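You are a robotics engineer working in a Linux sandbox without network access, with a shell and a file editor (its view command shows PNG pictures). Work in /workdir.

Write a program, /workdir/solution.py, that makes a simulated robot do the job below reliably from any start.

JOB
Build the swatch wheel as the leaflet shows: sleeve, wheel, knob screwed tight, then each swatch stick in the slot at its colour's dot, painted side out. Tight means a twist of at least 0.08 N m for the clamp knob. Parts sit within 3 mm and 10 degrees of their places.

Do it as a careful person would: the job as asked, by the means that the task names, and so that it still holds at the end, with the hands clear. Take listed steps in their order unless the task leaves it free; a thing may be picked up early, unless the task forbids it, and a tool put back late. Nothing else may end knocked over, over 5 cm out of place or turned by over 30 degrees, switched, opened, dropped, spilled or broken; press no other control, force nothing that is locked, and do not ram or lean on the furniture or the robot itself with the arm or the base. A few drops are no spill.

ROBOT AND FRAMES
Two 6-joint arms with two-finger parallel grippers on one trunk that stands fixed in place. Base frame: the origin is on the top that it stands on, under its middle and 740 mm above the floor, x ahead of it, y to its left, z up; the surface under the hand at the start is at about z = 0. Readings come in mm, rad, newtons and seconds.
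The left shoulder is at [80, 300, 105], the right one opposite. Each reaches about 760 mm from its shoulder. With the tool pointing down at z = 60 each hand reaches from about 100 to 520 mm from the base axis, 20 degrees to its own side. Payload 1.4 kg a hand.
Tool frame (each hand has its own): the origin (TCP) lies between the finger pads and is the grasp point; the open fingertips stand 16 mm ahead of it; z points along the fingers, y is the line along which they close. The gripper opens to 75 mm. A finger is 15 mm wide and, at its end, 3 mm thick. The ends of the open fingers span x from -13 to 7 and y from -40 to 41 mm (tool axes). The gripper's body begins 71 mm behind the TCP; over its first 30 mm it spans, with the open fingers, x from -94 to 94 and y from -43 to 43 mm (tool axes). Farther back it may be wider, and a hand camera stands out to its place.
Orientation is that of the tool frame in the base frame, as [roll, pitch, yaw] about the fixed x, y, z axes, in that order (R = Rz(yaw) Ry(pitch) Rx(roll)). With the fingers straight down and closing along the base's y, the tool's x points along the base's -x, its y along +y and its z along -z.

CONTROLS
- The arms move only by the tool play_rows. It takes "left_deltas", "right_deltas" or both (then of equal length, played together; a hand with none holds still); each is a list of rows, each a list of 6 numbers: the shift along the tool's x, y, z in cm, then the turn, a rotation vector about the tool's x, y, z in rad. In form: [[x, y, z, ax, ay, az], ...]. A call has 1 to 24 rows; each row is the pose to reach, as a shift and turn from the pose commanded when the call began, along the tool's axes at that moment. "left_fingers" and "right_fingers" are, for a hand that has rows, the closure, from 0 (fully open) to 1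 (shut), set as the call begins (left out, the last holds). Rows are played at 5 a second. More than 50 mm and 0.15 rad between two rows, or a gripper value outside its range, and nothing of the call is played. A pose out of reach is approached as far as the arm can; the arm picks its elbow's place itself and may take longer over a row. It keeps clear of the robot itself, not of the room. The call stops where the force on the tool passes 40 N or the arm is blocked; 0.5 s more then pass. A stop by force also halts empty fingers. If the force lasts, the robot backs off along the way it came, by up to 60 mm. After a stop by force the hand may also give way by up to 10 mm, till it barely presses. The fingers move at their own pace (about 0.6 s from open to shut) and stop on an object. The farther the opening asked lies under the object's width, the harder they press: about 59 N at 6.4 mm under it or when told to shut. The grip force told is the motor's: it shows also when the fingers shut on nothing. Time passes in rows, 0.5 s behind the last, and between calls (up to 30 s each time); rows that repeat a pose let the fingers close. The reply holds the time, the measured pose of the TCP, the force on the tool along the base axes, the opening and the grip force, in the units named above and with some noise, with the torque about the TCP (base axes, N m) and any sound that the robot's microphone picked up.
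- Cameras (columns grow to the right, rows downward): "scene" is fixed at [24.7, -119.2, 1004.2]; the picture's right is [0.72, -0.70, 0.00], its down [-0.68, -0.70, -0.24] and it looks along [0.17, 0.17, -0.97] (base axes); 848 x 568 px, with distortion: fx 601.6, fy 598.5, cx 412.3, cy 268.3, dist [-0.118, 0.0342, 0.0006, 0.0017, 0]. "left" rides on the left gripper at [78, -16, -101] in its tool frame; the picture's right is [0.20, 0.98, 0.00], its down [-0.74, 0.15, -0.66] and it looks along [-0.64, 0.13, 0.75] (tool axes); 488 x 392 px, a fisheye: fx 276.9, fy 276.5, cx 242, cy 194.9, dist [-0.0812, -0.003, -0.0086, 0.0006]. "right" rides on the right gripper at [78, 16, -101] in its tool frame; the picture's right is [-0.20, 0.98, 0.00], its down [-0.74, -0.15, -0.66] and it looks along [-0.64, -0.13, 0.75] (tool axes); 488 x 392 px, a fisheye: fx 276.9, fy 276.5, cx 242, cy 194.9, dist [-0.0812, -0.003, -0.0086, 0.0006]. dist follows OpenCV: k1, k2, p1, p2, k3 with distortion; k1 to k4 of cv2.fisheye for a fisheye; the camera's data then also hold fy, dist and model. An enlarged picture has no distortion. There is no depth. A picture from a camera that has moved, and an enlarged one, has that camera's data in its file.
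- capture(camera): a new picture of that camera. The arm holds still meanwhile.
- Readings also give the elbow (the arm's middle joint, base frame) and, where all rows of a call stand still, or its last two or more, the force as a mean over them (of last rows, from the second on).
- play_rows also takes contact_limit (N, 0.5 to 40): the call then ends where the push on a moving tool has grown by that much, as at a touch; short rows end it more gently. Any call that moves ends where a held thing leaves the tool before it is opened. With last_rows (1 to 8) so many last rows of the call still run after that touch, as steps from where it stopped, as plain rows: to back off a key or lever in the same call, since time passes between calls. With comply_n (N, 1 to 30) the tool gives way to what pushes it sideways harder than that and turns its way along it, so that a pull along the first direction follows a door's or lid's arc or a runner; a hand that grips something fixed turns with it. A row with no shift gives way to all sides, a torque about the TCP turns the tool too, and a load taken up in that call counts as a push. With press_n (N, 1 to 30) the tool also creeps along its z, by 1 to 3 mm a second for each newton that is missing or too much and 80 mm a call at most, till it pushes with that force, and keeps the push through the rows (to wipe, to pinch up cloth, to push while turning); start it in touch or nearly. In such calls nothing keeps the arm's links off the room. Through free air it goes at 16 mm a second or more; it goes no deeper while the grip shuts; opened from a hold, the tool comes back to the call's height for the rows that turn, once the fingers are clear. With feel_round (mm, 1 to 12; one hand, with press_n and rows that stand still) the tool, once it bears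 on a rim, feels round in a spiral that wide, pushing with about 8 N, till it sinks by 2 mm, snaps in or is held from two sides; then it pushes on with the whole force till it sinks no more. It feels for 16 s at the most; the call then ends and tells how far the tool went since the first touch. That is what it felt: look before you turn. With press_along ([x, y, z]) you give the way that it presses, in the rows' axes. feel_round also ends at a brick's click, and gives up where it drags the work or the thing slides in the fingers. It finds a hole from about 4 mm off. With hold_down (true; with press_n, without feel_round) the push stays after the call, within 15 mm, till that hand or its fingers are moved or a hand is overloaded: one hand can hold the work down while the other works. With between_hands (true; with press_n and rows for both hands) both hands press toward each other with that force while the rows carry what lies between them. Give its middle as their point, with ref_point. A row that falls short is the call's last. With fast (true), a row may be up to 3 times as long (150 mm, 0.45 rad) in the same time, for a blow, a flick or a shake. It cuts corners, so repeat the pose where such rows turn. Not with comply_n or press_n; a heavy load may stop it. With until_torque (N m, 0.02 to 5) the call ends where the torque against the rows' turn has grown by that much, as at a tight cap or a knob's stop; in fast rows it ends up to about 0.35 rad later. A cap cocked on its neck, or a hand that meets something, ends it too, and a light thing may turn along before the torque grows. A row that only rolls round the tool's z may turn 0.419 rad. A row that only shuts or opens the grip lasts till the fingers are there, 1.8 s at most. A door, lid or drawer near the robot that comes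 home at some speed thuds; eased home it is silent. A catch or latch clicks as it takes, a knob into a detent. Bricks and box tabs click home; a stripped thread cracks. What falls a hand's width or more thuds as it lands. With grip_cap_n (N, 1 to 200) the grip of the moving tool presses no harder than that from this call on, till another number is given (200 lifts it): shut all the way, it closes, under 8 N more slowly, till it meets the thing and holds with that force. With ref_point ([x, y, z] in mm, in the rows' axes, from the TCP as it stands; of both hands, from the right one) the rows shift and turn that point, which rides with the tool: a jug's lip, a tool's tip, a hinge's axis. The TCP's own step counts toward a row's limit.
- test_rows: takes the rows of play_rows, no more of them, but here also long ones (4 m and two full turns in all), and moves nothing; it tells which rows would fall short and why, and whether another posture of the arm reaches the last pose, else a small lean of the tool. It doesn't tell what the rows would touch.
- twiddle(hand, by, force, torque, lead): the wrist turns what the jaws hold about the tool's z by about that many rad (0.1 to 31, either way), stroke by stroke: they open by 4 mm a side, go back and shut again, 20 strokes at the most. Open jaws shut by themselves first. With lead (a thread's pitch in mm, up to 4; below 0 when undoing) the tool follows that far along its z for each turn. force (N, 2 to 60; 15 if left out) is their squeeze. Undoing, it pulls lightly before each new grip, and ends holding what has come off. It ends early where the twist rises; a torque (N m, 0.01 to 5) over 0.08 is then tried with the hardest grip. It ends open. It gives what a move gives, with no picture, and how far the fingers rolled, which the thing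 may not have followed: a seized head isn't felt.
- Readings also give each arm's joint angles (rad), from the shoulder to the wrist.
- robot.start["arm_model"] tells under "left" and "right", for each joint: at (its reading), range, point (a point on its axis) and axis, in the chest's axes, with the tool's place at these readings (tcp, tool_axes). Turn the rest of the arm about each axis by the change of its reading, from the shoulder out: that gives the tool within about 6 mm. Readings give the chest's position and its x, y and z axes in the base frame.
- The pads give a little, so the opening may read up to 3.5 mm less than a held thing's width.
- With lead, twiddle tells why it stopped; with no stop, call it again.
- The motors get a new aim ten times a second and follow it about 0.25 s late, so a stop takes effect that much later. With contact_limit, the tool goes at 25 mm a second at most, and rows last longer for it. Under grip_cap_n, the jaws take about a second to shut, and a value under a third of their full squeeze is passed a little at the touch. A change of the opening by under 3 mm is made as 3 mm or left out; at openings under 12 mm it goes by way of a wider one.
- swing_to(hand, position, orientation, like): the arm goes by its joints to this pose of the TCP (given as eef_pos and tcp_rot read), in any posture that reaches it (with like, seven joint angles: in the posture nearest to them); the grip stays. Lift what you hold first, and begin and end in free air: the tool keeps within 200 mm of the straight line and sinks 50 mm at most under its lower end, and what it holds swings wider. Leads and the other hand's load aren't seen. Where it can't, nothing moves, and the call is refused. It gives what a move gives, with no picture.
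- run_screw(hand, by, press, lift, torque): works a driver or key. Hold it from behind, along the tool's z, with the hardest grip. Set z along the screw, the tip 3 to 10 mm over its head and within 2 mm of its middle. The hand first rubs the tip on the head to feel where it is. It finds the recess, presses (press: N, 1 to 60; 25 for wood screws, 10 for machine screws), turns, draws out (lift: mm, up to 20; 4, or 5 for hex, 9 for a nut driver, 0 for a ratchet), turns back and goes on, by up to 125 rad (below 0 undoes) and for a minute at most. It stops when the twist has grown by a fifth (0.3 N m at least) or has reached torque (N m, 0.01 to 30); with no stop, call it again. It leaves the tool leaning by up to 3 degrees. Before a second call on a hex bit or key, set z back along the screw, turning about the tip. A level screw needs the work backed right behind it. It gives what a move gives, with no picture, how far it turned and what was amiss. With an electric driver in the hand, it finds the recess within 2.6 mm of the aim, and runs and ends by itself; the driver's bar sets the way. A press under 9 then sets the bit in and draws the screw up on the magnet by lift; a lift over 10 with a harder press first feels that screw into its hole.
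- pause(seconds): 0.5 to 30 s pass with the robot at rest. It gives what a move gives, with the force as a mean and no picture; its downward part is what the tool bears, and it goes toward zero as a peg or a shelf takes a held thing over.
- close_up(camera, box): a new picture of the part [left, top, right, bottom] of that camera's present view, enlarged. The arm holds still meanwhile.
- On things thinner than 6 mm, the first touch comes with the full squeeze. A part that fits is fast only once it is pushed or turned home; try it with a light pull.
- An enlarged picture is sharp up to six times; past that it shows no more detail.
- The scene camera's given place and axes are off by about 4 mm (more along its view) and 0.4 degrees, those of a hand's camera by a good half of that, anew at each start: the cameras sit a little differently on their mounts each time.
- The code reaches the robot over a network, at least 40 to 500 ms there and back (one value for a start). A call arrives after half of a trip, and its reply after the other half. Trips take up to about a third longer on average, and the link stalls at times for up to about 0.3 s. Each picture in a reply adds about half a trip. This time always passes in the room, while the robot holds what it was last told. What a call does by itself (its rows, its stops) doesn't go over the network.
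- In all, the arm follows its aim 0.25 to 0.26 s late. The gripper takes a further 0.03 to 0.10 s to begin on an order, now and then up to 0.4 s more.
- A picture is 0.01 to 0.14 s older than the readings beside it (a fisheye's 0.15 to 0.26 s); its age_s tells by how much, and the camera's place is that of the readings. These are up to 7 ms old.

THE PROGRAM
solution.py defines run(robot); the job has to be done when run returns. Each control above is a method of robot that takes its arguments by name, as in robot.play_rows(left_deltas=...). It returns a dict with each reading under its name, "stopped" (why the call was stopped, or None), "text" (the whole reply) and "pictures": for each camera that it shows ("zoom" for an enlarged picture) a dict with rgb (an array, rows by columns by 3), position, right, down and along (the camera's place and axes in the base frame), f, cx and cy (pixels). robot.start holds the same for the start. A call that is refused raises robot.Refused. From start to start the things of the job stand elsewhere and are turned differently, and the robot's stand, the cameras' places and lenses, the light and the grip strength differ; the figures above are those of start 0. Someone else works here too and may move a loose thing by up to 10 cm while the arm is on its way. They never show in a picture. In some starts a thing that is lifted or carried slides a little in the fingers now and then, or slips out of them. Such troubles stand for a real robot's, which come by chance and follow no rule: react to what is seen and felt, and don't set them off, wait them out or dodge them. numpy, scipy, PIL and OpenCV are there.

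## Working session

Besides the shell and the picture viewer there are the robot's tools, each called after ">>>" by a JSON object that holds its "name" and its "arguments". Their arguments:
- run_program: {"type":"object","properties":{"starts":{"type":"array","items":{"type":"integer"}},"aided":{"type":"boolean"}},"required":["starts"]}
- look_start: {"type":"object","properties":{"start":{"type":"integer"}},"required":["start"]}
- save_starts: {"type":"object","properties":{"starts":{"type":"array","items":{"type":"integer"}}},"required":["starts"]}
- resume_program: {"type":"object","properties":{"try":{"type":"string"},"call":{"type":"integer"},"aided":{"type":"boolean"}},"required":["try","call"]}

Start 0 reads:
clock: 0.0
left_eef_pos: [396.0, 295.3, 126.3]
left_tcp_rot: [-3.135, -0.01, -3.138]
left_contact_force: [-0.3, 0.4, -0.4]
left_torque: [-0.01, 0.0, -0.01]
left_width: 75.0
left_grasp_force: 0.0
left_joint angles: [0.009, 0.435, 0.0, 1.29, 1.428, 1.564, 0.01]
left_elbow: [191.0, 299.0, 344.1]
right_eef_pos: [394.5, -296.0, 129.4]
right_tcp_rot: [3.136, -0.019, 3.14]
right_contact_force: [-0.4, 0.0, 0.0]
right_torque: [0.03, 0.01, 0.01]
right_width: 75.0
right_grasp_force: 0.1
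right_joint angles: [0.009, 0.44, 0.0, 1.274, 1.449, 1.566, 0.01]
right_elbow: [191.9, -299.0, 343.8]
chest position: [-0.1, -0.1, 105.1]
chest axes: [[1.0, 0.0, 0.0], [0.0, 1.0, 0.0], [0.0, 0.0, 1.0]]
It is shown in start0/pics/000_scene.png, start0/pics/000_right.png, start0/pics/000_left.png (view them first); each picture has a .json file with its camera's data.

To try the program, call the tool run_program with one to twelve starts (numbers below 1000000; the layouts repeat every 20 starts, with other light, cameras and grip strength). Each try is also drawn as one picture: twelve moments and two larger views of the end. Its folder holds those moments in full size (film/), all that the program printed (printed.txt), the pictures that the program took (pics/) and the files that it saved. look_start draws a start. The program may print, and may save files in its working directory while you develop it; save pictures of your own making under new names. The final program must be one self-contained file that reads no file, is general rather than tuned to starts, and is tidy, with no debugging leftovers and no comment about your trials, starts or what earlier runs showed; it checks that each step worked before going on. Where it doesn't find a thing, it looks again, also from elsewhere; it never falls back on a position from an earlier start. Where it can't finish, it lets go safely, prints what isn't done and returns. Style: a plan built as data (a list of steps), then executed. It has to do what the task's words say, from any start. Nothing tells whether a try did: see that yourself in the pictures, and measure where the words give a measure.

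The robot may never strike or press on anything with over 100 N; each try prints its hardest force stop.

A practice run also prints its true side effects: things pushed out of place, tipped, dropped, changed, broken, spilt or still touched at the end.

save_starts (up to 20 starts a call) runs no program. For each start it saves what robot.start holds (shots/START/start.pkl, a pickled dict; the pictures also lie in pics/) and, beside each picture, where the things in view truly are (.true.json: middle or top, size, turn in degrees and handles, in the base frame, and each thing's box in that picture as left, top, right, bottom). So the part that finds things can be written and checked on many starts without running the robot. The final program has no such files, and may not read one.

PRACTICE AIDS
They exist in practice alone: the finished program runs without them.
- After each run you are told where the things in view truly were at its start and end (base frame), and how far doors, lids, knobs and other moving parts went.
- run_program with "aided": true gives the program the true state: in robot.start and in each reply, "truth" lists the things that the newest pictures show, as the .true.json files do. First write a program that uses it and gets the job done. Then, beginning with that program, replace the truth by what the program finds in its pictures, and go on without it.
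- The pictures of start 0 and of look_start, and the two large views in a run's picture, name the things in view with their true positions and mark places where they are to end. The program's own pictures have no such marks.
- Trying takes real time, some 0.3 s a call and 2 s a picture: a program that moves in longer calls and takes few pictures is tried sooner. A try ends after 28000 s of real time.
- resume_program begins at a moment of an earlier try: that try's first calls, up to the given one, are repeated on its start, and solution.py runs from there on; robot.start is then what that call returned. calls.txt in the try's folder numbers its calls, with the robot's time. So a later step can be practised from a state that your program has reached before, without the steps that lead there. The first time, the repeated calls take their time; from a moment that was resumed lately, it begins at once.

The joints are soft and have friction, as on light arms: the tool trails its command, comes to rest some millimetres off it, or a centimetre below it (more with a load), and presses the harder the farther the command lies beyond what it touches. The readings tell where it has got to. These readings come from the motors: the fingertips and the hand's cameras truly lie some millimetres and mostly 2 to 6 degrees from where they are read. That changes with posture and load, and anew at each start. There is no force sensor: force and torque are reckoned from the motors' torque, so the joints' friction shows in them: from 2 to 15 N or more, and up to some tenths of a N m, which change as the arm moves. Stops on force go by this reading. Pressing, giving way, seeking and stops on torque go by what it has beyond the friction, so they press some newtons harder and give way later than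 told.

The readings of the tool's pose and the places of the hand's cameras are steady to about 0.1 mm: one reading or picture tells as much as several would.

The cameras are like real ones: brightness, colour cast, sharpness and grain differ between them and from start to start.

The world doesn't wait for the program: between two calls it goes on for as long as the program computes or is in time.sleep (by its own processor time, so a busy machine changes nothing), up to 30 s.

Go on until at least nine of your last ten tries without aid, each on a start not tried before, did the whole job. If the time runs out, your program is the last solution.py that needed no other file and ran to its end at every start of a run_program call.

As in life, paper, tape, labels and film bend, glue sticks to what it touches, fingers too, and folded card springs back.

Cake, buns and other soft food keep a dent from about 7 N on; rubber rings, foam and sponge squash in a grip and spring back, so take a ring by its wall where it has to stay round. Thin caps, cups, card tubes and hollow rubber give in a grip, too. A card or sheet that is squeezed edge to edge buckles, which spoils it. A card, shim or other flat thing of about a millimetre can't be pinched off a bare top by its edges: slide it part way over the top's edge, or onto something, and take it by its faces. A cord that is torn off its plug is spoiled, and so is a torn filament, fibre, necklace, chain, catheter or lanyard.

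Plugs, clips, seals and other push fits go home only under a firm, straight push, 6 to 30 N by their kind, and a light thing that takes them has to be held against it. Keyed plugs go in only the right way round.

```bash
cd /workdir; ls -laR . | head -50; cat start0/pics/*.json; nproc; free -g; python3 -V; pip list 2>/dev/null
```

```text
.:
total 16
drwxr-xr-x  4 agent agent 4096 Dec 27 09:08 .
drwxr-xr-x 22 root  root  4096 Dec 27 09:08 ..
drwxr-xr-x  2 agent agent 4096 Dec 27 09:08 pics
drwxr-xr-x  3 agent agent 4096 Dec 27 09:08 start0

./pics:
total 8
drwxr-xr-x 2 agent agent 4096 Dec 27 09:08 .
drwxr-xr-x 4 agent agent 4096 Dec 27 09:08 ..

./start0:
total 12
drwxr-xr-x 3 agent agent 4096 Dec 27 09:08 .
drwxr-xr-x 4 agent agent 4096 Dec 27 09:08 ..
drwxr-xr-x 2 agent agent 4096 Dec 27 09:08 pics

./start0/pics:
total 1232
drwxr-xr-x 2 agent agent   4096 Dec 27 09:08 .
drwxr-xr-x 3 agent agent   4096 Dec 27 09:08 ..
-rw-r--r-- 1 agent agent    271 Jan  1  1970 000_left.json
-rw-r--r-- 1 agent agent 258560 Jan  1  1970 000_left.png
-rw-r--r-- 1 agent agent    273 Jan  1  1970 000_right.json
-rw-r--r-- 1 agent agent 201176 Jan  1  1970 000_right.png
-rw-r--r-- 1 agent agent    272 Jan  1  1970 000_scene.json
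-rw-r--r-- 1 agent agent 771306 Jan  1  1970 000_scene.png
{"position": [319.0, 280.4, 228.0], "right": [-0.205, 0.9787, -0.0064], "down": [0.7446, 0.1602, 0.648], "along": [0.6352, 0.1281, -0.7617], "f": 276.9, "cx": 242.0, "cy": 194.9, "fy": 276.5, "dist": [-0.0812, -0.003, -0.0086, 0.0006], "model": "fisheye", "age_s": 0.212}{"position": [318.0, -280.5, 231.6], "right": [0.2057, 0.9786, -0.0001], "down": [0.7506, -0.1577, 0.6417], "along": [0.628, -0.1321, -0.767], "f": 276.9, "cx": 242.0, "cy": 194.9, "fy": 276.5, "dist": [-0.0812, -0.003, -0.0086, 0.0006], "model": "fisheye", "age_s": 0.183}{"position": [24.7, -119.2, 1004.2], "right": [0.7182, -0.6958, 0.0], "down": [-0.6757, -0.6975, -0.2386], "along": [0.166, 0.1714, -0.9711], "f": 601.6, "cx": 412.3, "cy": 268.3, "fy": 598.5, "dist": [-0.118, 0.0342, 0.0006, 0.0017, 0], "model": "radial", "age_s": 0.045}2
               total        used        free      shared  buff/cache   available
Mem:               3           0           3           0           0           3
Swap:              0           0           0
Python 3.13.15
```

View /workdir/start0/pics/000_scene.png

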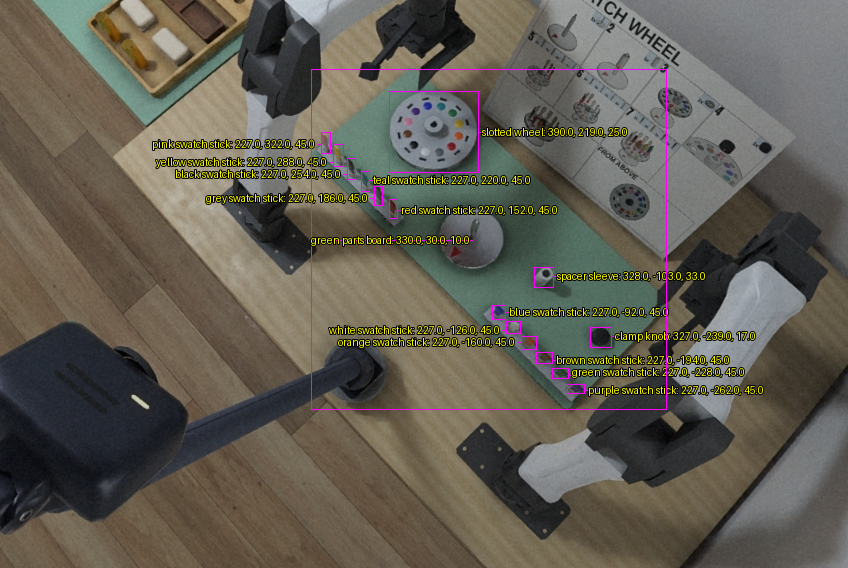

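View /workdir/start0/pics/000_right.png

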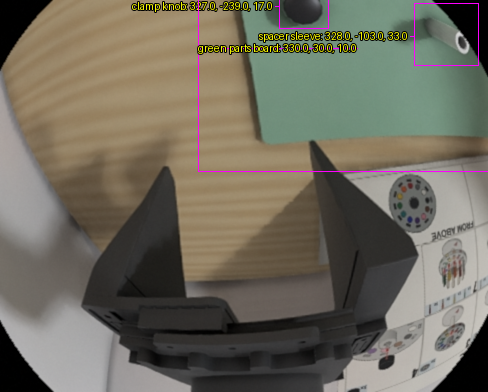

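View /workdir/start0/pics/000_left.png

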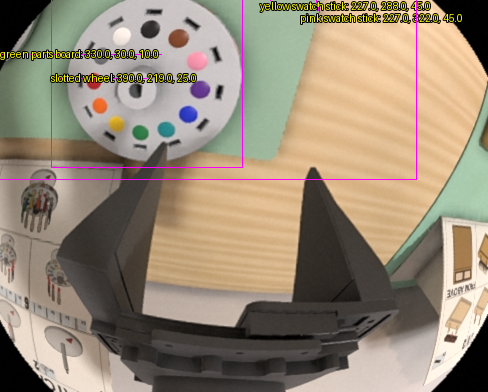

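>>> {"name": "save_starts", "arguments": {"starts": [0,1,2,3,4,5,6,7,8,9,10,11,12,13,14,15,16,17,18,19]}}

```text
shots/0: start.pkl, pics/000_scene.true.json, pics/000_right.true.json, pics/000_left.true.json
shots/1: start.pkl, pics/000_scene.true.json, pics/000_right.true.json, pics/000_left.true.json
shots/2: start.pkl, pics/000_scene.true.json, pics/000_right.true.json, pics/000_left.true.json
shots/3: start.pkl, pics/000_scene.true.json, pics/000_right.true.json, pics/000_left.true.json
shots/4: start.pkl, pics/000_scene.true.json, pics/000_right.true.json, pics/000_left.true.json
shots/5: start.pkl, pics/000_scene.true.json, pics/000_right.true.json, pics/000_left.true.json
shots/6: start.pkl, pics/000_scene.true.json, pics/000_right.true.json, pics/000_left.true.json
shots/7: start.pkl, pics/000_scene.true.json, pics/000_right.true.json, pics/000_left.true.json
shots/8: start.pkl, pics/000_scene.true.json, pics/000_right.true.json, pics/000_left.true.json
shots/9: start.pkl, pics/000_scene.true.json, pics/000_right.true.json, pics/000_left.true.json
shots/10: start.pkl, pics/000_scene.true.json, pics/000_right.true.json, pics/000_left.true.json
shots/11: start.pkl, pics/000_scene.true.json, pics/000_right.true.json, pics/000_left.true.json
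shots/12: start.pkl, pics/000_scene.true.json, pics/000_right.true.json, pics/000_left.true.json
shots/13: start.pkl, pics/000_scene.true.json, pics/000_right.true.json, pics/000_left.true.json
shots/14: start.pkl, pics/000_scene.true.json, pics/000_right.true.json, pics/000_left.true.json
shots/15: start.pkl, pics/000_scene.true.json, pics/000_right.true.json, pics/000_left.true.json
shots/16: start.pkl, pics/000_scene.true.json, pics/000_right.true.json, pics/000_left.true.json
shots/17: start.pkl, pics/000_scene.true.json, pics/000_right.true.json, pics/000_left.true.json
shots/18: start.pkl, pics/000_scene.true.json, pics/000_right.true.json, pics/000_left.true.json
shots/19: start.pkl, pics/000_scene.true.json, pics/000_right.true.json, pics/000_left.true.json
```

```bash
cd /workdir; python3 -c "
import numpy, scipy, cv2, PIL
print(numpy.__version__, scipy.__version__, cv2.__version__, PIL.__version__)
import matplotlib; print(matplotlib.__version__)
"; python3 -m pip list 2>/dev/null; ls shots/0 shots/0/pics; cat shots/0/pics/*scene.true.json
```

```text
2.3.5 1.16.1 4.12.0 12.3.0
shots/0:
pics
start.pkl

shots/0/pics:
000_left.json
000_left.png
000_left.true.json
000_right.json
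000_right.png
000_right.true.json
000_scene.json
000_scene.png
000_scene.true.json
{"time_s": 0.0, "things": [{"name": "spacer sleeve", "centre": [328.0, -103.0, 33.0], "size": [20.0, 20.0, 50.0], "yaw": 95.0, "tilt": 0, "foot_top_z": [8.0, 58.0], "box": [534, 267, 553, 287]}, {"name": "slotted wheel", "centre": [390.0, 219.0, 25.0], "size": [152.0, 152.0, 33.0], "yaw": -2.0, "tilt": 0, "foot_top_z": [8.0, 41.0], "box": [389, 91, 478, 172]}, {"name": "red swatch stick", "centre": [227.0, 152.0, 45.0], "size": [16.0, 4.0, 74.0], "yaw": -90.0, "tilt": 2, "foot_top_z": [8.0, 82.0], "box": [389, 199, 397, 218]}, {"name": "orange swatch stick", "centre": [227.0, -160.0, 45.0], "size": [16.0, 4.0, 74.0], "yaw": -90.0, "tilt": 2, "foot_top_z": [8.0, 82.0], "box": [521, 336, 536, 349]}, {"name": "yellow swatch stick", "centre": [227.0, 288.0, 45.0], "size": [16.0, 4.0, 74.0], "yaw": -90.0, "tilt": 2, "foot_top_z": [8.0, 82.0], "box": [333, 144, 343, 166]}, {"name": "green swatch stick", "centre": [227.0, -228.0, 45.0], "size": [16.0, 4.0, 74.0], "yaw": -90.0, "tilt": 2, "foot_top_z": [8.0, 82.0], "box": [552, 368, 568, 378]}, {"name": "teal swatch stick", "centre": [227.0, 220.0, 45.0], "size": [16.0, 4.0, 74.0], "yaw": -90.0, "tilt": 2, "foot_top_z": [8.0, 82.0], "box": [361, 171, 369, 191]}, {"name": "blue swatch stick", "centre": [227.0, -92.0, 45.0], "size": [16.0, 4.0, 74.0], "yaw": -90.0, "tilt": 2, "foot_top_z": [8.0, 82.0], "box": [492, 305, 505, 319]}, {"name": "purple swatch stick", "centre": [227.0, -262.0, 45.0], "size": [16.0, 4.0, 74.0], "yaw": -90.0, "tilt": 2, "foot_top_z": [8.0, 82.0], "box": [567, 384, 584, 393]}, {"name": "pink swatch stick", "centre": [227.0, 322.0, 45.0], "size": [16.0, 4.0, 74.0], "yaw": -90.0, "tilt": 2, "foot_top_z": [8.0, 82.0], "box": [321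, 132, 330, 153]}, {"name": "brown swatch stick", "centre": [227.0, -194.0, 45.0], "size": [16.0, 4.0, 74.0], "yaw": -90.0, "tilt": 2, "foot_top_z": [8.0, 82.0], "box": [536, 352, 552, 363]}, {"name": "black swatch stick", "centre": [227.0, 254.0, 45.0], "size": [16.0, 4.0, 74.0], "yaw": -90.0, "tilt": 2, "foot_top_z": [8.0, 82.0], "box": [347, 158, 355, 179]}, {"name": "white swatch stick", "centre": [227.0, -126.0, 45.0], "size": [16.0, 4.0, 74.0], "yaw": -90.0, "tilt": 2, "foot_top_z": [8.0, 82.0], "box": [506, 321, 520, 333]}, {"name": "grey swatch stick", "centre": [227.0, 186.0, 45.0], "size": [16.0, 4.0, 74.0], "yaw": -90.0, "tilt": 2, "foot_top_z": [8.0, 82.0], "box": [374, 186, 382, 205]}, {"name": "clamp knob", "centre": [327.0, -239.0, 17.0], "size": [28.0, 28.0, 18.0], "yaw": 43.0, "tilt": 0, "foot_top_z": [8.0, 26.0], "box": [590, 327, 611, 347]}, {"name": "green parts board", "centre": [330.0, 30.0, 10.0], "size": [630.0, 260.0, 20.0], "yaw": -90.0, "tilt": 0, "foot_top_z": [0.0, 20.0], "box": [311, 69, 666, 409]}]}Traceback (most recent call last):
  File "<string>", line 4, in <module>
    import matplotlib; print(matplotlib.__version__)
    ^^^^^^^^^^^^^^^^^
ModuleNotFoundError: No module named 'matplotlib'
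```

```bash
cd /workdir; python3 -c "
import pickle, json, numpy as np
s=pickle.load(open('shots/0/start.pkl','rb'))
def show(d,ind=0):
    for k,v in d.items():
        if isinstance(v,dict):
            print(' '*ind+str(k)+':'); show(v,ind+2)
        elif isinstance(v,np.ndarray) and v.size>20: print(' '*ind+str(k),v.shape,v.dtype)
        else: print(' '*ind+str(k),repr(v))
show(s)
for i in range(20):
    t=json.load(open(f'shots/{i}/pics/000_scene.true.json'))
    print(i)
    for th in t['things']:
        if 'stick' not in th['name']: print('   ',th['name'],th['centre'],th['size'],th['yaw'],th['foot_top_z'])
    st=[th for th in t['things'] if 'stick' in th['name']]
    st.sort(key=lambda a:a['centre'][1])
    print('   ',[(a['name'].split()[0],a['centre'][0],a['centre'][1],a['yaw'],a['tilt']) for a in st], st[0]['size'])
"

```

```text
stopped None
text 'clock: 0.0\nleft_eef_pos: [396.0, 295.3, 126.3]\nleft_tcp_rot: [-3.135, -0.01, -3.138]\nleft_contact_force: [-0.3, 0.4, -0.4]\nleft_torque: [-0.01, 0.0, -0.01]\nleft_width: 75.0\nleft_grasp_force: 0.0\nleft_joint angles: [0.009, 0.435, 0.0, 1.29, 1.428, 1.564, 0.01]\nleft_elbow: [191.0, 299.0, 344.1]\nright_eef_pos: [394.5, -296.0, 129.4]\nright_tcp_rot: [3.136, -0.019, 3.14]\nright_contact_force: [-0.4, 0.0, 0.0]\nright_torque: [0.03, 0.01, 0.01]\nright_width: 75.0\nright_grasp_force: 0.1\nright_joint angles: [0.009, 0.44, 0.0, 1.274, 1.449, 1.566, 0.01]\nright_elbow: [191.9, -299.0, 343.8]\nchest position: [-0.1, -0.1, 105.1]\nchest axes: [[1.0, 0.0, 0.0], [0.0, 1.0, 0.0], [0.0, 0.0, 1.0]]'
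clock 0.0
left_eef_pos [396.0, 295.3, 126.3]
left_tcp_rot [-3.135, -0.01, -3.138]
left_contact_force [-0.3, 0.4, -0.4]
left_torque [-0.01, 0.0, -0.01]
left_width 75.0
left_grasp_force 0.0
left_joint angles [0.009, 0.435, 0.0, 1.29, 1.428, 1.564, 0.01]
left_elbow [191.0, 299.0, 344.1]
right_eef_pos [394.5, -296.0, 129.4]
right_tcp_rot [3.136, -0.019, 3.14]
right_contact_force [-0.4, 0.0, 0.0]
right_torque [0.03, 0.01, 0.01]
right_width 75.0
right_grasp_force 0.1
right_joint angles [0.009, 0.44, 0.0, 1.274, 1.449, 1.566, 0.01]
right_elbow [191.9, -299.0, 343.8]
chest position [-0.1, -0.1, 105.1]
chest axes [[1.0, 0.0, 0.0], [0.0, 1.0, 0.0], [0.0, 0.0, 1.0]]
pictures:
  scene:
    position array([  24.7, -119.2, 1004.2])
    right array([ 0.7182, -0.6958,  0.    ])
    down array([-0.6757, -0.6975, -0.2386])
    along array([ 0.166 ,  0.1714, -0.9711])
    f 601.6
    cx 412.3
    cy 268.3
    fy 598.5
    dist array([-0.118 ,  0.0342,  0.0006,  0.0017,  0.    ])
    model 'radial'
    age_s 0.045
    rgb (568, 848, 3) uint8
  right:
    position array([ 318. , -280.5,  231.6])
    right array([ 2.057e-01,  9.786e-01, -1.000e-04])
    down array([ 0.7506, -0.1577,  0.6417])
    along array([ 0.628 , -0.1321, -0.767 ])
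    f 276.9
    cx 242.0
    cy 194.9
    fy 276.5
    dist array([-0.0812, -0.003 , -0.0086,  0.0006])
    model 'fisheye'
    age_s 0.183
    rgb (392, 488, 3) uint8
  left:
    position array([319. , 280.4, 228. ])
    right array([-0.205 ,  0.9787, -0.0064])
    down array([0.7446, 0.1602, 0.648 ])
    along array([ 0.6352,  0.1281, -0.7617])
    f 276.9
    cx 242.0
    cy 194.9
    fy 276.5
    dist array([-0.0812, -0.003 , -0.0086,  0.0006])
    model 'fisheye'
    age_s 0.212
    rgb (392, 488, 3) uint8
arm_model:
  left:
    at [0.0082, 0.43476, 0.0, 1.2898, 1.42733, 1.56312, 0.01082]
    range [[-2.58309, 3.01942], [-1.53589, 2.05949], [0.0, 0.0], [0.03491, 3.05433], [-1.53589, 1.53589], [0.03491, 3.10669], [-2.05949, 2.05949]]
    point [[60.0, 300.0, -40.9], [80.0, 299.8, 0.0], [80.0, 299.8, 0.0], [191.2, 298.9, 239.5], [442.5, 296.8, 261.2], [481.2, 296.5, 186.8], [441.4, 296.6, 151.9]]
    axis [[0.0, 0.0, -1.0], [0.0082, 1.0, 0.0], [0.0, 0.0, 0.0], [0.0082, 1.0, 0.0], [0.0082, 1.0, 0.0], [0.9999, -0.0082, -0.0104], [0.0104, 0.0075, 0.9999]]
    slides [False, False, False, False, False, False, False]
    tcp [396.0, 295.5, 21.4]
    tool_axes [[-0.9999, -0.0026, 0.0105], [-0.0027, 1.0, -0.0075], [-0.0104, -0.0075, -0.9999]]
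  right:
    at [0.0082, 0.43965, 0.0, 1.27357, 1.4481, 1.56539, 0.01047]
    range [[-2.58309, 3.01942], [-1.53589, 2.05949], [0.0, 0.0], [0.03491, 3.05433], [-1.53589, 1.53589], [0.03491, 3.10669], [-2.05949, 2.05949]]
    point [[60.0, -300.0, -40.9], [80.0, -299.8, 0.0], [80.0, -299.8, 0.0], [192.4, -298.9, 238.9], [443.4, -296.8, 263.5], [481.4, -296.5, 188.8], [441.2, -296.7, 154.2]]
    axis [[0.0, 0.0, 1.0], [-0.0082, 1.0, 0.0], [0.0, 0.0, 0.0], [-0.0082, 1.0, 0.0], [-0.0082, 1.0, 0.0], [-0.9998, -0.0082, 0.0199], [-0.0199, 0.0052, -0.9998]]
    slides [False, False, False, False, False, False, False]
    tcp [394.6, -295.9, 24.2]
    tool_axes [[-0.9998, 0.0023, 0.0199], [0.0024, 1.0, 0.0052], [-0.0199, 0.0052, -0.9998]]
0
    spacer sleeve [328.0, -103.0, 33.0] [20.0, 20.0, 50.0] 95.0 [8.0, 58.0]
    slotted wheel [390.0, 219.0, 25.0] [152.0, 152.0, 33.0] -2.0 [8.0, 41.0]
    clamp knob [327.0, -239.0, 17.0] [28.0, 28.0, 18.0] 43.0 [8.0, 26.0]
    green parts board [330.0, 30.0, 10.0] [630.0, 260.0, 20.0] -90.0 [0.0, 20.0]
    [('purple', 227.0, -262.0, -90.0, 2), ('green', 227.0, -228.0, -90.0, 2), ('brown', 227.0, -194.0, -90.0, 2), ('orange', 227.0, -160.0, -90.0, 2), ('white', 227.0, -126.0, -90.0, 2), ('blue', 227.0, -92.0, -90.0, 2), ('red', 227.0, 152.0, -90.0, 2), ('grey', 227.0, 186.0, -90.0, 2), ('teal', 227.0, 220.0, -90.0, 2), ('black', 227.0, 254.0, -90.0, 2), ('yellow', 227.0, 288.0, -90.0, 2), ('pink', 227.0, 322.0, -90.0, 2)] [16.0, 4.0, 74.0]
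1
    spacer sleeve [423.0, -146.0, 33.0] [20.0, 20.0, 50.0] -19.0 [8.0, 58.0]
    slotted wheel [349.0, 250.0, 25.0] [152.0, 152.0, 33.0] 141.0 [8.0, 41.0]
    clamp knob [342.0, -209.0, 17.0] [28.0, 28.0, 18.0] 142.0 [8.0, 26.0]
    green parts board [330.0, 30.0, 10.0] [630.0, 260.0, 20.0] -90.0 [0.0, 20.0]
    [('purple', 227.0, -262.0, -90.0, 2), ('green', 227.0, -228.0, -90.0, 2), ('brown', 227.0, -194.0, -90.0, 2), ('orange', 227.0, -160.0, -90.0, 2), ('white', 227.0, -126.0, -90.0, 2), ('blue', 227.0, -92.0, -90.0, 2), ('red', 227.0, 152.0, -90.0, 2), ('grey', 227.0, 186.0, -90.0, 2), ('teal', 227.0, 220.0, -90.0, 2), ('black', 227.0, 254.0, -90.0, 2), ('yellow', 227.0, 288.0, -90.0, 2), ('pink', 227.0, 322.0, -90.0, 2)] [16.0, 4.0, 74.0]
2
    spacer sleeve [410.0, -119.0, 33.0] [20.0, 20.0, 50.0] 124.0 [8.0, 58.0]
    slotted wheel [365.0, 235.0, 25.0] [152.0, 152.0, 33.0] -70.0 [8.0, 41.0]
    clamp knob [345.0, -246.0, 17.0] [28.0, 28.0, 18.0] -97.0 [8.0, 26.0]
    swatch wheel leaflet [607.0, 88.0, 133.0] [420.0, 193.0, 265.0] -86.0 [0.0, 265.0]
    [('purple', 227.0, -262.0, -90.0, 2), ('green', 227.0, -228.0, -90.0, 2), ('brown', 227.0, -194.0, -90.0, 2), ('orange', 227.0, -160.0, -90.0, 2), ('white', 227.0, -126.0, -90.0, 2), ('blue', 227.0, -92.0, -90.0, 2), ('red', 227.0, 152.0, -90.0, 2), ('grey', 227.0, 186.0, -90.0, 2), ('teal', 227.0, 220.0, -90.0, 2), ('black', 227.0, 254.0, -90.0, 2), ('yellow', 227.0, 288.0, -90.0, 2), ('pink', 227.0, 322.0, -90.0, 2)] [16.0, 4.0, 74.0]
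3
    spacer sleeve [426.0, -167.0, 33.0] [20.0, 20.0, 50.0] 111.0 [8.0, 58.0]
    slotted wheel [365.0, 235.0, 25.0] [152.0, 152.0, 33.0] -70.0 [8.0, 41.0]
    clamp knob [357.0, -244.0, 17.0] [28.0, 28.0, 18.0] 61.0 [8.0, 26.0]
    green parts board [330.0, 30.0, 10.0] [630.0, 260.0, 20.0] -90.0 [0.0, 20.0]
    [('purple', 227.0, -262.0, -90.0, 2), ('green', 227.0, -228.0, -90.0, 2), ('brown', 227.0, -194.0, -90.0, 2), ('orange', 227.0, -160.0, -90.0, 2), ('white', 227.0, -126.0, -90.0, 2), ('blue', 227.0, -92.0, -90.0, 2), ('red', 227.0, 152.0, -90.0, 2), ('grey', 227.0, 186.0, -90.0, 2), ('teal', 227.0, 220.0, -90.0, 2), ('black', 227.0, 254.0, -90.0, 2), ('yellow', 227.0, 288.0, -90.0, 2), ('pink', 227.0, 322.0, -90.0, 2)] [16.0, 4.0, 74.0]
4
    spacer sleeve [381.0, -112.0, 33.0] [20.0, 20.0, 50.0] -77.0 [8.0, 58.0]
    slotted wheel [353.0, 234.0, 25.0] [152.0, 152.0, 33.0] -44.0 [8.0, 41.0]
    clamp knob [337.0, -215.0, 17.0] [28.0, 28.0, 18.0] 99.0 [8.0, 26.0]
    swatch wheel leaflet [587.0, 69.0, 133.0] [420.0, 193.0, 265.0] -87.0 [0.0, 265.0]
    green parts board [330.0, 30.0, 10.0] [630.0, 260.0, 20.0] -90.0 [0.0, 20.0]
    swatch wheel foot [295.0, 30.0, 63.0] [108.0, 108.0, 109.0] -90.0 [8.0, 117.0]
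    [('purple', 227.0, -262.0, -90.0, 2), ('green', 227.0, -228.0, -90.0, 2), ('brown', 227.0, -194.0, -90.0, 2), ('orange', 227.0, -160.0, -90.0, 2), ('white', 227.0, -126.0, -90.0, 2), ('blue', 227.0, -92.0, -90.0, 2), ('black', 227.0, 254.0, -90.0, 2), ('yellow', 227.0, 288.0, -90.0, 2), ('pink', 227.0, 322.0, -90.0, 2)] [16.0, 4.0, 74.0]
5
    spacer sleeve [387.0, -165.0, 33.0] [20.0, 20.0, 50.0] -94.0 [8.0, 58.0]
    slotted wheel [357.0, 208.0, 25.0] [152.0, 152.0, 33.0] -20.0 [8.0, 41.0]
    clamp knob [322.0, -215.0, 17.0] [28.0, 28.0, 18.0] -174.0 [8.0, 26.0]
    swatch wheel leaflet [600.0, 96.0, 133.0] [420.0, 193.0, 265.0] -92.0 [0.0, 265.0]
    [('purple', 227.0, -262.0, -90.0, 2), ('green', 227.0, -228.0, -90.0, 2), ('brown', 227.0, -194.0, -90.0, 2), ('orange', 227.0, -160.0, -90.0, 2), ('white', 227.0, -126.0, -90.0, 2), ('blue', 227.0, -92.0, -90.0, 2), ('red', 227.0, 152.0, -90.0, 2), ('grey', 227.0, 186.0, -90.0, 2), ('teal', 227.0, 220.0, -90.0, 2), ('black', 227.0, 254.0, -90.0, 2), ('yellow', 227.0, 288.0, -90.0, 2), ('pink', 227.0, 322.0, -90.0, 2)] [16.0, 4.0, 74.0]
6
    spacer sleeve [385.0, -152.0, 33.0] [20.0, 20.0, 50.0] 178.0 [8.0, 58.0]
    slotted wheel [375.0, 255.0, 25.0] [152.0, 152.0, 33.0] 7.0 [8.0, 41.0]
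    clamp knob [360.0, -205.0, 17.0] [28.0, 28.0, 18.0] -90.0 [8.0, 26.0]
    green parts board [330.0, 30.0, 10.0] [630.0, 260.0, 20.0] -90.0 [0.0, 20.0]
    [('purple', 227.0, -262.0, -90.0, 2), ('green', 227.0, -228.0, -90.0, 2), ('brown', 227.0, -194.0, -90.0, 2), ('orange', 227.0, -160.0, -90.0, 2), ('white', 227.0, -126.0, -90.0, 2), ('blue', 227.0, -92.0, -90.0, 2), ('red', 227.0, 152.0, -90.0, 2), ('grey', 227.0, 186.0, -90.0, 2), ('teal', 227.0, 220.0, -90.0, 2), ('black', 227.0, 254.0, -90.0, 2), ('yellow', 227.0, 288.0, -90.0, 2), ('pink', 227.0, 322.0, -90.0, 2)] [16.0, 4.0, 74.0]
7
    spacer sleeve [425.0, -112.0, 33.0] [20.0, 20.0, 50.0] 130.0 [8.0, 58.0]
    slotted wheel [365.0, 235.0, 25.0] [152.0, 152.0, 33.0] -70.0 [8.0, 41.0]
    clamp knob [360.0, -205.0, 17.0] [28.0, 28.0, 18.0] -90.0 [8.0, 26.0]
    green parts board [330.0, 30.0, 10.0] [630.0, 260.0, 20.0] -90.0 [0.0, 20.0]
    [('purple', 227.0, -262.0, -90.0, 2), ('green', 227.0, -228.0, -90.0, 2), ('brown', 227.0, -194.0, -90.0, 2), ('orange', 227.0, -160.0, -90.0, 2), ('white', 227.0, -126.0, -90.0, 2), ('blue', 227.0, -92.0, -90.0, 2), ('red', 227.0, 152.0, -90.0, 2), ('grey', 227.0, 186.0, -90.0, 2), ('teal', 227.0, 220.0, -90.0, 2), ('black', 227.0, 254.0, -90.0, 2), ('yellow', 227.0, 288.0, -90.0, 2), ('pink', 227.0, 322.0, -90.0, 2)] [16.0, 4.0, 74.0]
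8
    spacer sleeve [435.0, -156.0, 33.0] [20.0, 20.0, 50.0] -20.0 [8.0, 58.0]
    slotted wheel [348.0, 253.0, 25.0] [152.0, 152.0, 33.0] 108.0 [8.0, 41.0]
    clamp knob [360.0, -205.0, 17.0] [28.0, 28.0, 18.0] -90.0 [8.0, 26.0]
    swatch wheel leaflet [579.0, 155.0, 133.0] [420.0, 193.0, 265.0] -88.0 [0.0, 265.0]
    [('purple', 227.0, -262.0, -90.0, 2), ('green', 227.0, -228.0, -90.0, 2), ('brown', 227.0, -194.0, -90.0, 2), ('orange', 227.0, -160.0, -90.0, 2), ('white', 227.0, -126.0, -90.0, 2), ('blue', 227.0, -92.0, -90.0, 2), ('red', 227.0, 152.0, -90.0, 2), ('grey', 227.0, 186.0, -90.0, 2), ('teal', 227.0, 220.0, -90.0, 2), ('black', 227.0, 254.0, -90.0, 2), ('yellow', 227.0, 288.0, -90.0, 2), ('pink', 227.0, 322.0, -90.0, 2)] [16.0, 4.0, 74.0]
9
    spacer sleeve [367.0, -176.0, 33.0] [20.0, 20.0, 50.0] 177.0 [8.0, 58.0]
    slotted wheel [365.0, 235.0, 25.0] [152.0, 152.0, 33.0] -70.0 [8.0, 41.0]
    clamp knob [321.0, -226.0, 17.0] [28.0, 28.0, 18.0] 82.0 [8.0, 26.0]
    green parts board [330.0, 30.0, 10.0] [630.0, 260.0, 20.0] -90.0 [0.0, 20.0]
    swatch wheel foot [295.0, 30.0, 63.0] [108.0, 108.0, 109.0] -90.0 [8.0, 117.0]
    swatch wheel leaflet [591.0, -30.0, 133.0] [420.0, 193.0, 265.0] -93.0 [0.0, 265.0]
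    [('purple', 227.0, -262.0, -90.0, 2), ('green', 227.0, -228.0, -90.0, 2), ('brown', 227.0, -194.0, -90.0, 2), ('orange', 227.0, -160.0, -90.0, 2), ('white', 227.0, -126.0, -90.0, 2), ('blue', 227.0, -92.0, -90.0, 2), ('black', 227.0, 254.0, -90.0, 2), ('yellow', 227.0, 288.0, -90.0, 2), ('pink', 227.0, 322.0, -90.0, 2)] [16.0, 4.0, 74.0]
10
    spacer sleeve [342.0, -96.0, 33.0] [20.0, 20.0, 50.0] 0.0 [8.0, 58.0]
    slotted wheel [365.0, 235.0, 25.0] [152.0, 152.0, 33.0] -70.0 [8.0, 41.0]
    clamp knob [360.0, -205.0, 17.0] [28.0, 28.0, 18.0] -90.0 [8.0, 26.0]
    green parts board [330.0, 30.0, 10.0] [630.0, 260.0, 20.0] -90.0 [0.0, 20.0]
    [('purple', 227.0, -262.0, -90.0, 2), ('green', 227.0, -228.0, -90.0, 2), ('brown', 227.0, -194.0, -90.0, 2), ('orange', 227.0, -160.0, -90.0, 2), ('white', 227.0, -126.0, -90.0, 2), ('blue', 227.0, -92.0, -90.0, 2), ('red', 227.0, 152.0, -90.0, 2), ('grey', 227.0, 186.0, -90.0, 2), ('teal', 227.0, 220.0, -90.0, 2), ('black', 227.0, 254.0, -90.0, 2), ('yellow', 227.0, 288.0, -90.0, 2), ('pink', 227.0, 322.0, -90.0, 2)] [16.0, 4.0, 74.0]
11
    spacer sleeve [391.0, -134.0, 33.0] [20.0, 20.0, 50.0] -12.0 [8.0, 58.0]
    slotted wheel [365.0, 235.0, 25.0] [152.0, 152.0, 33.0] -70.0 [8.0, 41.0]
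    clamp knob [389.0, -245.0, 17.0] [28.0, 28.0, 18.0] 39.0 [8.0, 26.0]
    green parts board [330.0, 30.0, 10.0] [630.0, 260.0, 20.0] -90.0 [0.0, 20.0]
    [('purple', 227.0, -262.0, -90.0, 2), ('green', 227.0, -228.0, -90.0, 2), ('brown', 227.0, -194.0, -90.0, 2), ('orange', 227.0, -160.0, -90.0, 2), ('white', 227.0, -126.0, -90.0, 2), ('blue', 227.0, -92.0, -90.0, 2), ('red', 227.0, 152.0, -90.0, 2), ('grey', 227.0, 186.0, -90.0, 2), ('teal', 227.0, 220.0, -90.0, 2), ('black', 227.0, 254.0, -90.0, 2), ('yellow', 227.0, 288.0, -90.0, 2), ('pink', 227.0, 322.0, -90.0, 2)] [16.0, 4.0, 74.0]
12
    spacer sleeve [337.0, -147.0, 33.0] [20.0, 20.0, 50.0] -51.0 [8.0, 58.0]
    slotted wheel [331.0, 244.0, 25.0] [152.0, 152.0, 33.0] -102.0 [8.0, 41.0]
    clamp knob [360.0, -205.0, 17.0] [28.0, 28.0, 18.0] -90.0 [8.0, 26.0]
    swatch wheel leaflet [589.0, 105.0, 133.0] [420.0, 193.0, 265.0] -92.0 [0.0, 265.0]
    [('purple', 227.0, -262.0, -90.0, 2), ('green', 227.0, -228.0, -90.0, 2), ('brown', 227.0, -194.0, -90.0, 2), ('orange', 227.0, -160.0, -90.0, 2), ('white', 227.0, -126.0, -90.0, 2), ('blue', 227.0, -92.0, -90.0, 2), ('red', 227.0, 152.0, -90.0, 2), ('grey', 227.0, 186.0, -90.0, 2), ('teal', 227.0, 220.0, -90.0, 2), ('black', 227.0, 254.0, -90.0, 2), ('yellow', 227.0, 288.0, -90.0, 2), ('pink', 227.0, 322.0, -90.0, 2)] [16.0, 4.0, 74.0]
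13
    spacer sleeve [357.0, -161.0, 33.0] [20.0, 20.0, 50.0] 98.0 [8.0, 58.0]
    slotted wheel [375.0, 209.0, 25.0] [152.0, 152.0, 33.0] -175.0 [8.0, 41.0]
    clamp knob [360.0, -205.0, 17.0] [28.0, 28.0, 18.0] -90.0 [8.0, 26.0]
    green parts board [330.0, 30.0, 10.0] [630.0, 260.0, 20.0] -90.0 [0.0, 20.0]
    swatch wheel foot [295.0, 30.0, 63.0] [108.0, 108.0, 109.0] -90.0 [8.0, 117.0]
    [('purple', 227.0, -262.0, -90.0, 2), ('green', 227.0, -228.0, -90.0, 2), ('brown', 227.0, -194.0, -90.0, 2), ('orange', 227.0, -160.0, -90.0, 2), ('white', 227.0, -126.0, -90.0, 2), ('blue', 227.0, -92.0, -90.0, 2), ('grey', 227.0, 186.0, -90.0, 2), ('teal', 227.0, 220.0, -90.0, 2), ('black', 227.0, 254.0, -90.0, 2), ('yellow', 227.0, 288.0, -90.0, 2), ('pink', 227.0, 322.0, -90.0, 2)] [16.0, 4.0, 74.0]
14
    spacer sleeve [332.0, -127.0, 33.0] [20.0, 20.0, 50.0] 29.0 [8.0, 58.0]
    slotted wheel [365.0, 235.0, 25.0] [152.0, 152.0, 33.0] -70.0 [8.0, 41.0]
    clamp knob [328.0, -221.0, 17.0] [28.0, 28.0, 18.0] 138.0 [8.0, 26.0]
    green parts board [330.0, 30.0, 10.0] [630.0, 260.0, 20.0] -90.0 [0.0, 20.0]
    [('purple', 227.0, -262.0, -90.0, 2), ('green', 227.0, -228.0, -90.0, 2), ('brown', 227.0, -194.0, -90.0, 2), ('orange', 227.0, -160.0, -90.0, 2), ('white', 227.0, -126.0, -90.0, 2), ('blue', 227.0, -92.0, -90.0, 2), ('red', 227.0, 152.0, -90.0, 2), ('grey', 227.0, 186.0, -90.0, 2), ('teal', 227.0, 220.0, -90.0, 2), ('black', 227.0, 254.0, -90.0, 2), ('yellow', 227.0, 288.0, -90.0, 2), ('pink', 227.0, 322.0, -90.0, 2)] [16.0, 4.0, 74.0]
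15
    spacer sleeve [406.0, -98.0, 33.0] [20.0, 20.0, 50.0] 37.0 [8.0, 58.0]
    slotted wheel [371.0, 250.0, 25.0] [152.0, 152.0, 33.0] -64.0 [8.0, 41.0]
    clamp knob [379.0, -235.0, 17.0] [28.0, 28.0, 18.0] -56.0 [8.0, 26.0]
    green parts board [330.0, 30.0, 10.0] [630.0, 260.0, 20.0] -90.0 [0.0, 20.0]
    swatch wheel foot [295.0, 30.0, 63.0] [108.0, 108.0, 109.0] -90.0 [8.0, 117.0]
    swatch wheel leaflet [608.0, -60.0, 133.0] [420.0, 193.0, 265.0] -93.0 [0.0, 265.0]
    [('purple', 227.0, -262.0, -90.0, 2), ('green', 227.0, -228.0, -90.0, 2), ('brown', 227.0, -194.0, -90.0, 2), ('orange', 227.0, -160.0, -90.0, 2), ('white', 227.0, -126.0, -90.0, 2), ('blue', 227.0, -92.0, -90.0, 2), ('teal', 227.0, 220.0, -90.0, 2), ('black', 227.0, 254.0, -90.0, 2), ('yellow', 227.0, 288.0, -90.0, 2), ('pink', 227.0, 322.0, -90.0, 2)] [16.0, 4.0, 74.0]
16
    spacer sleeve [393.0, -158.0, 33.0] [20.0, 20.0, 50.0] 159.0 [8.0, 58.0]
    slotted wheel [325.0, 246.0, 25.0] [152.0, 152.0, 33.0] 178.0 [8.0, 41.0]
    clamp knob [360.0, -205.0, 17.0] [28.0, 28.0, 18.0] -90.0 [8.0, 26.0]
    swatch wheel leaflet [576.0, -70.0, 133.0] [420.0, 193.0, 265.0] -90.0 [0.0, 265.0]
    [('purple', 227.0, -262.0, -90.0, 2), ('green', 227.0, -228.0, -90.0, 2), ('brown', 227.0, -194.0, -90.0, 2), ('orange', 227.0, -160.0, -90.0, 2), ('white', 227.0, -126.0, -90.0, 2), ('blue', 227.0, -92.0, -90.0, 2), ('red', 227.0, 152.0, -90.0, 2), ('grey', 227.0, 186.0, -90.0, 2), ('teal', 227.0, 220.0, -90.0, 2), ('black', 227.0, 254.0, -90.0, 2), ('yellow', 227.0, 288.0, -90.0, 2), ('pink', 227.0, 322.0, -90.0, 2)] [16.0, 4.0, 74.0]
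17
    spacer sleeve [440.0, -106.0, 33.0] [20.0, 20.0, 50.0] -155.0 [8.0, 58.0]
    slotted wheel [354.0, 218.0, 25.0] [152.0, 152.0, 33.0] -147.0 [8.0, 41.0]
    clamp knob [381.0, -223.0, 17.0] [28.0, 28.0, 18.0] -50.0 [8.0, 26.0]
    green parts board [330.0, 30.0, 10.0] [630.0, 260.0, 20.0] -90.0 [0.0, 20.0]
    swatch wheel foot [295.0, 30.0, 63.0] [108.0, 108.0, 109.0] -90.0 [8.0, 117.0]
    [('purple', 227.0, -262.0, -90.0, 2), ('green', 227.0, -228.0, -90.0, 2), ('brown', 227.0, -194.0, -90.0, 2), ('orange', 227.0, -160.0, -90.0, 2), ('white', 227.0, -126.0, -90.0, 2), ('red', 227.0, 152.0, -90.0, 2), ('grey', 227.0, 186.0, -90.0, 2), ('teal', 227.0, 220.0, -90.0, 2), ('black', 227.0, 254.0, -90.0, 2), ('yellow', 227.0, 288.0, -90.0, 2), ('pink', 227.0, 322.0, -90.0, 2)] [16.0, 4.0, 74.0]
18
    spacer sleeve [392.0, -96.0, 33.0] [20.0, 20.0, 50.0] -155.0 [8.0, 58.0]
    slotted wheel [365.0, 235.0, 25.0] [152.0, 152.0, 33.0] -70.0 [8.0, 41.0]
    clamp knob [334.0, -218.0, 17.0] [28.0, 28.0, 18.0] -174.0 [8.0, 26.0]
    swatch wheel leaflet [585.0, 67.0, 133.0] [420.0, 193.0, 265.0] -89.0 [0.0, 265.0]
    green parts board [330.0, 30.0, 10.0] [630.0, 260.0, 20.0] -90.0 [0.0, 20.0]
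    swatch wheel foot [295.0, 30.0, 63.0] [108.0, 108.0, 109.0] -90.0 [8.0, 117.0]
    [('purple', 227.0, -262.0, -90.0, 2), ('green', 227.0, -228.0, -90.0, 2), ('brown', 227.0, -194.0, -90.0, 2), ('orange', 227.0, -160.0, -90.0, 2), ('white', 227.0, -126.0, -90.0, 2), ('blue', 227.0, -92.0, -90.0, 2), ('black', 227.0, 254.0, -90.0, 2), ('yellow', 227.0, 288.0, -90.0, 2), ('pink', 227.0, 322.0, -90.0, 2)] [16.0, 4.0, 74.0]
19
    spacer sleeve [416.0, -112.0, 33.0] [20.0, 20.0, 50.0] 24.0 [8.0, 58.0]
    slotted wheel [344.0, 213.0, 25.0] [152.0, 152.0, 33.0] 179.0 [8.0, 41.0]
    clamp knob [360.0, -205.0, 17.0] [28.0, 28.0, 18.0] -90.0 [8.0, 26.0]
    green parts board [330.0, 30.0, 10.0] [630.0, 260.0, 20.0] -90.0 [0.0, 20.0]
    swatch wheel foot [295.0, 30.0, 63.0] [108.0, 108.0, 109.0] -90.0 [8.0, 117.0]
    swatch wheel leaflet [616.0, 28.0, 133.0] [420.0, 193.0, 265.0] -91.0 [0.0, 265.0]
    [('purple', 227.0, -262.0, -90.0, 2), ('green', 227.0, -228.0, -90.0, 2), ('brown', 227.0, -194.0, -90.0, 2), ('orange', 227.0, -160.0, -90.0, 2), ('white', 227.0, -126.0, -90.0, 2), ('blue', 227.0, -92.0, -90.0, 2), ('teal', 227.0, 220.0, -90.0, 2), ('black', 227.0, 254.0, -90.0, 2), ('yellow', 227.0, 288.0, -90.0, 2), ('pink', 227.0, 322.0, -90.0, 2)] [16.0, 4.0, 74.0]
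```

```bash
cd /workdir; mkdir -p view; python3 -c "
import cv2, numpy as np
for k in range(0,20,4):
    ims=[cv2.imread(f'shots/{i}/pics/000_scene.png') for i in range(k,k+4)]
    print([im.shape for im in ims])
    H=max(i.shape[0] for i in ims);W=max(i.shape[1] for i in ims)
    ims=[cv2.copyMakeBorder(i,0,H-i.shape[0],0,W-i.shape[1],0) for i in ims]
    cv2.imwrite(f'view/m{k}.png',np.vstack([np.hstack(ims[:2]),np.hstack(ims[2:])]))
"

```

```text
[(568, 848, 3), (568, 848, 3), (568, 848, 3), (568, 848, 3)]
[(568, 848, 3), (568, 848, 3), (568, 848, 3), (568, 848, 3)]
[(568, 848, 3), (568, 848, 3), (568, 848, 3), (568, 848, 3)]
[(568, 848, 3), (568, 848, 3), (568, 848, 3), (568, 848, 3)]
[(568, 848, 3), (568, 848, 3), (568, 848, 3), (568, 848, 3)]
```

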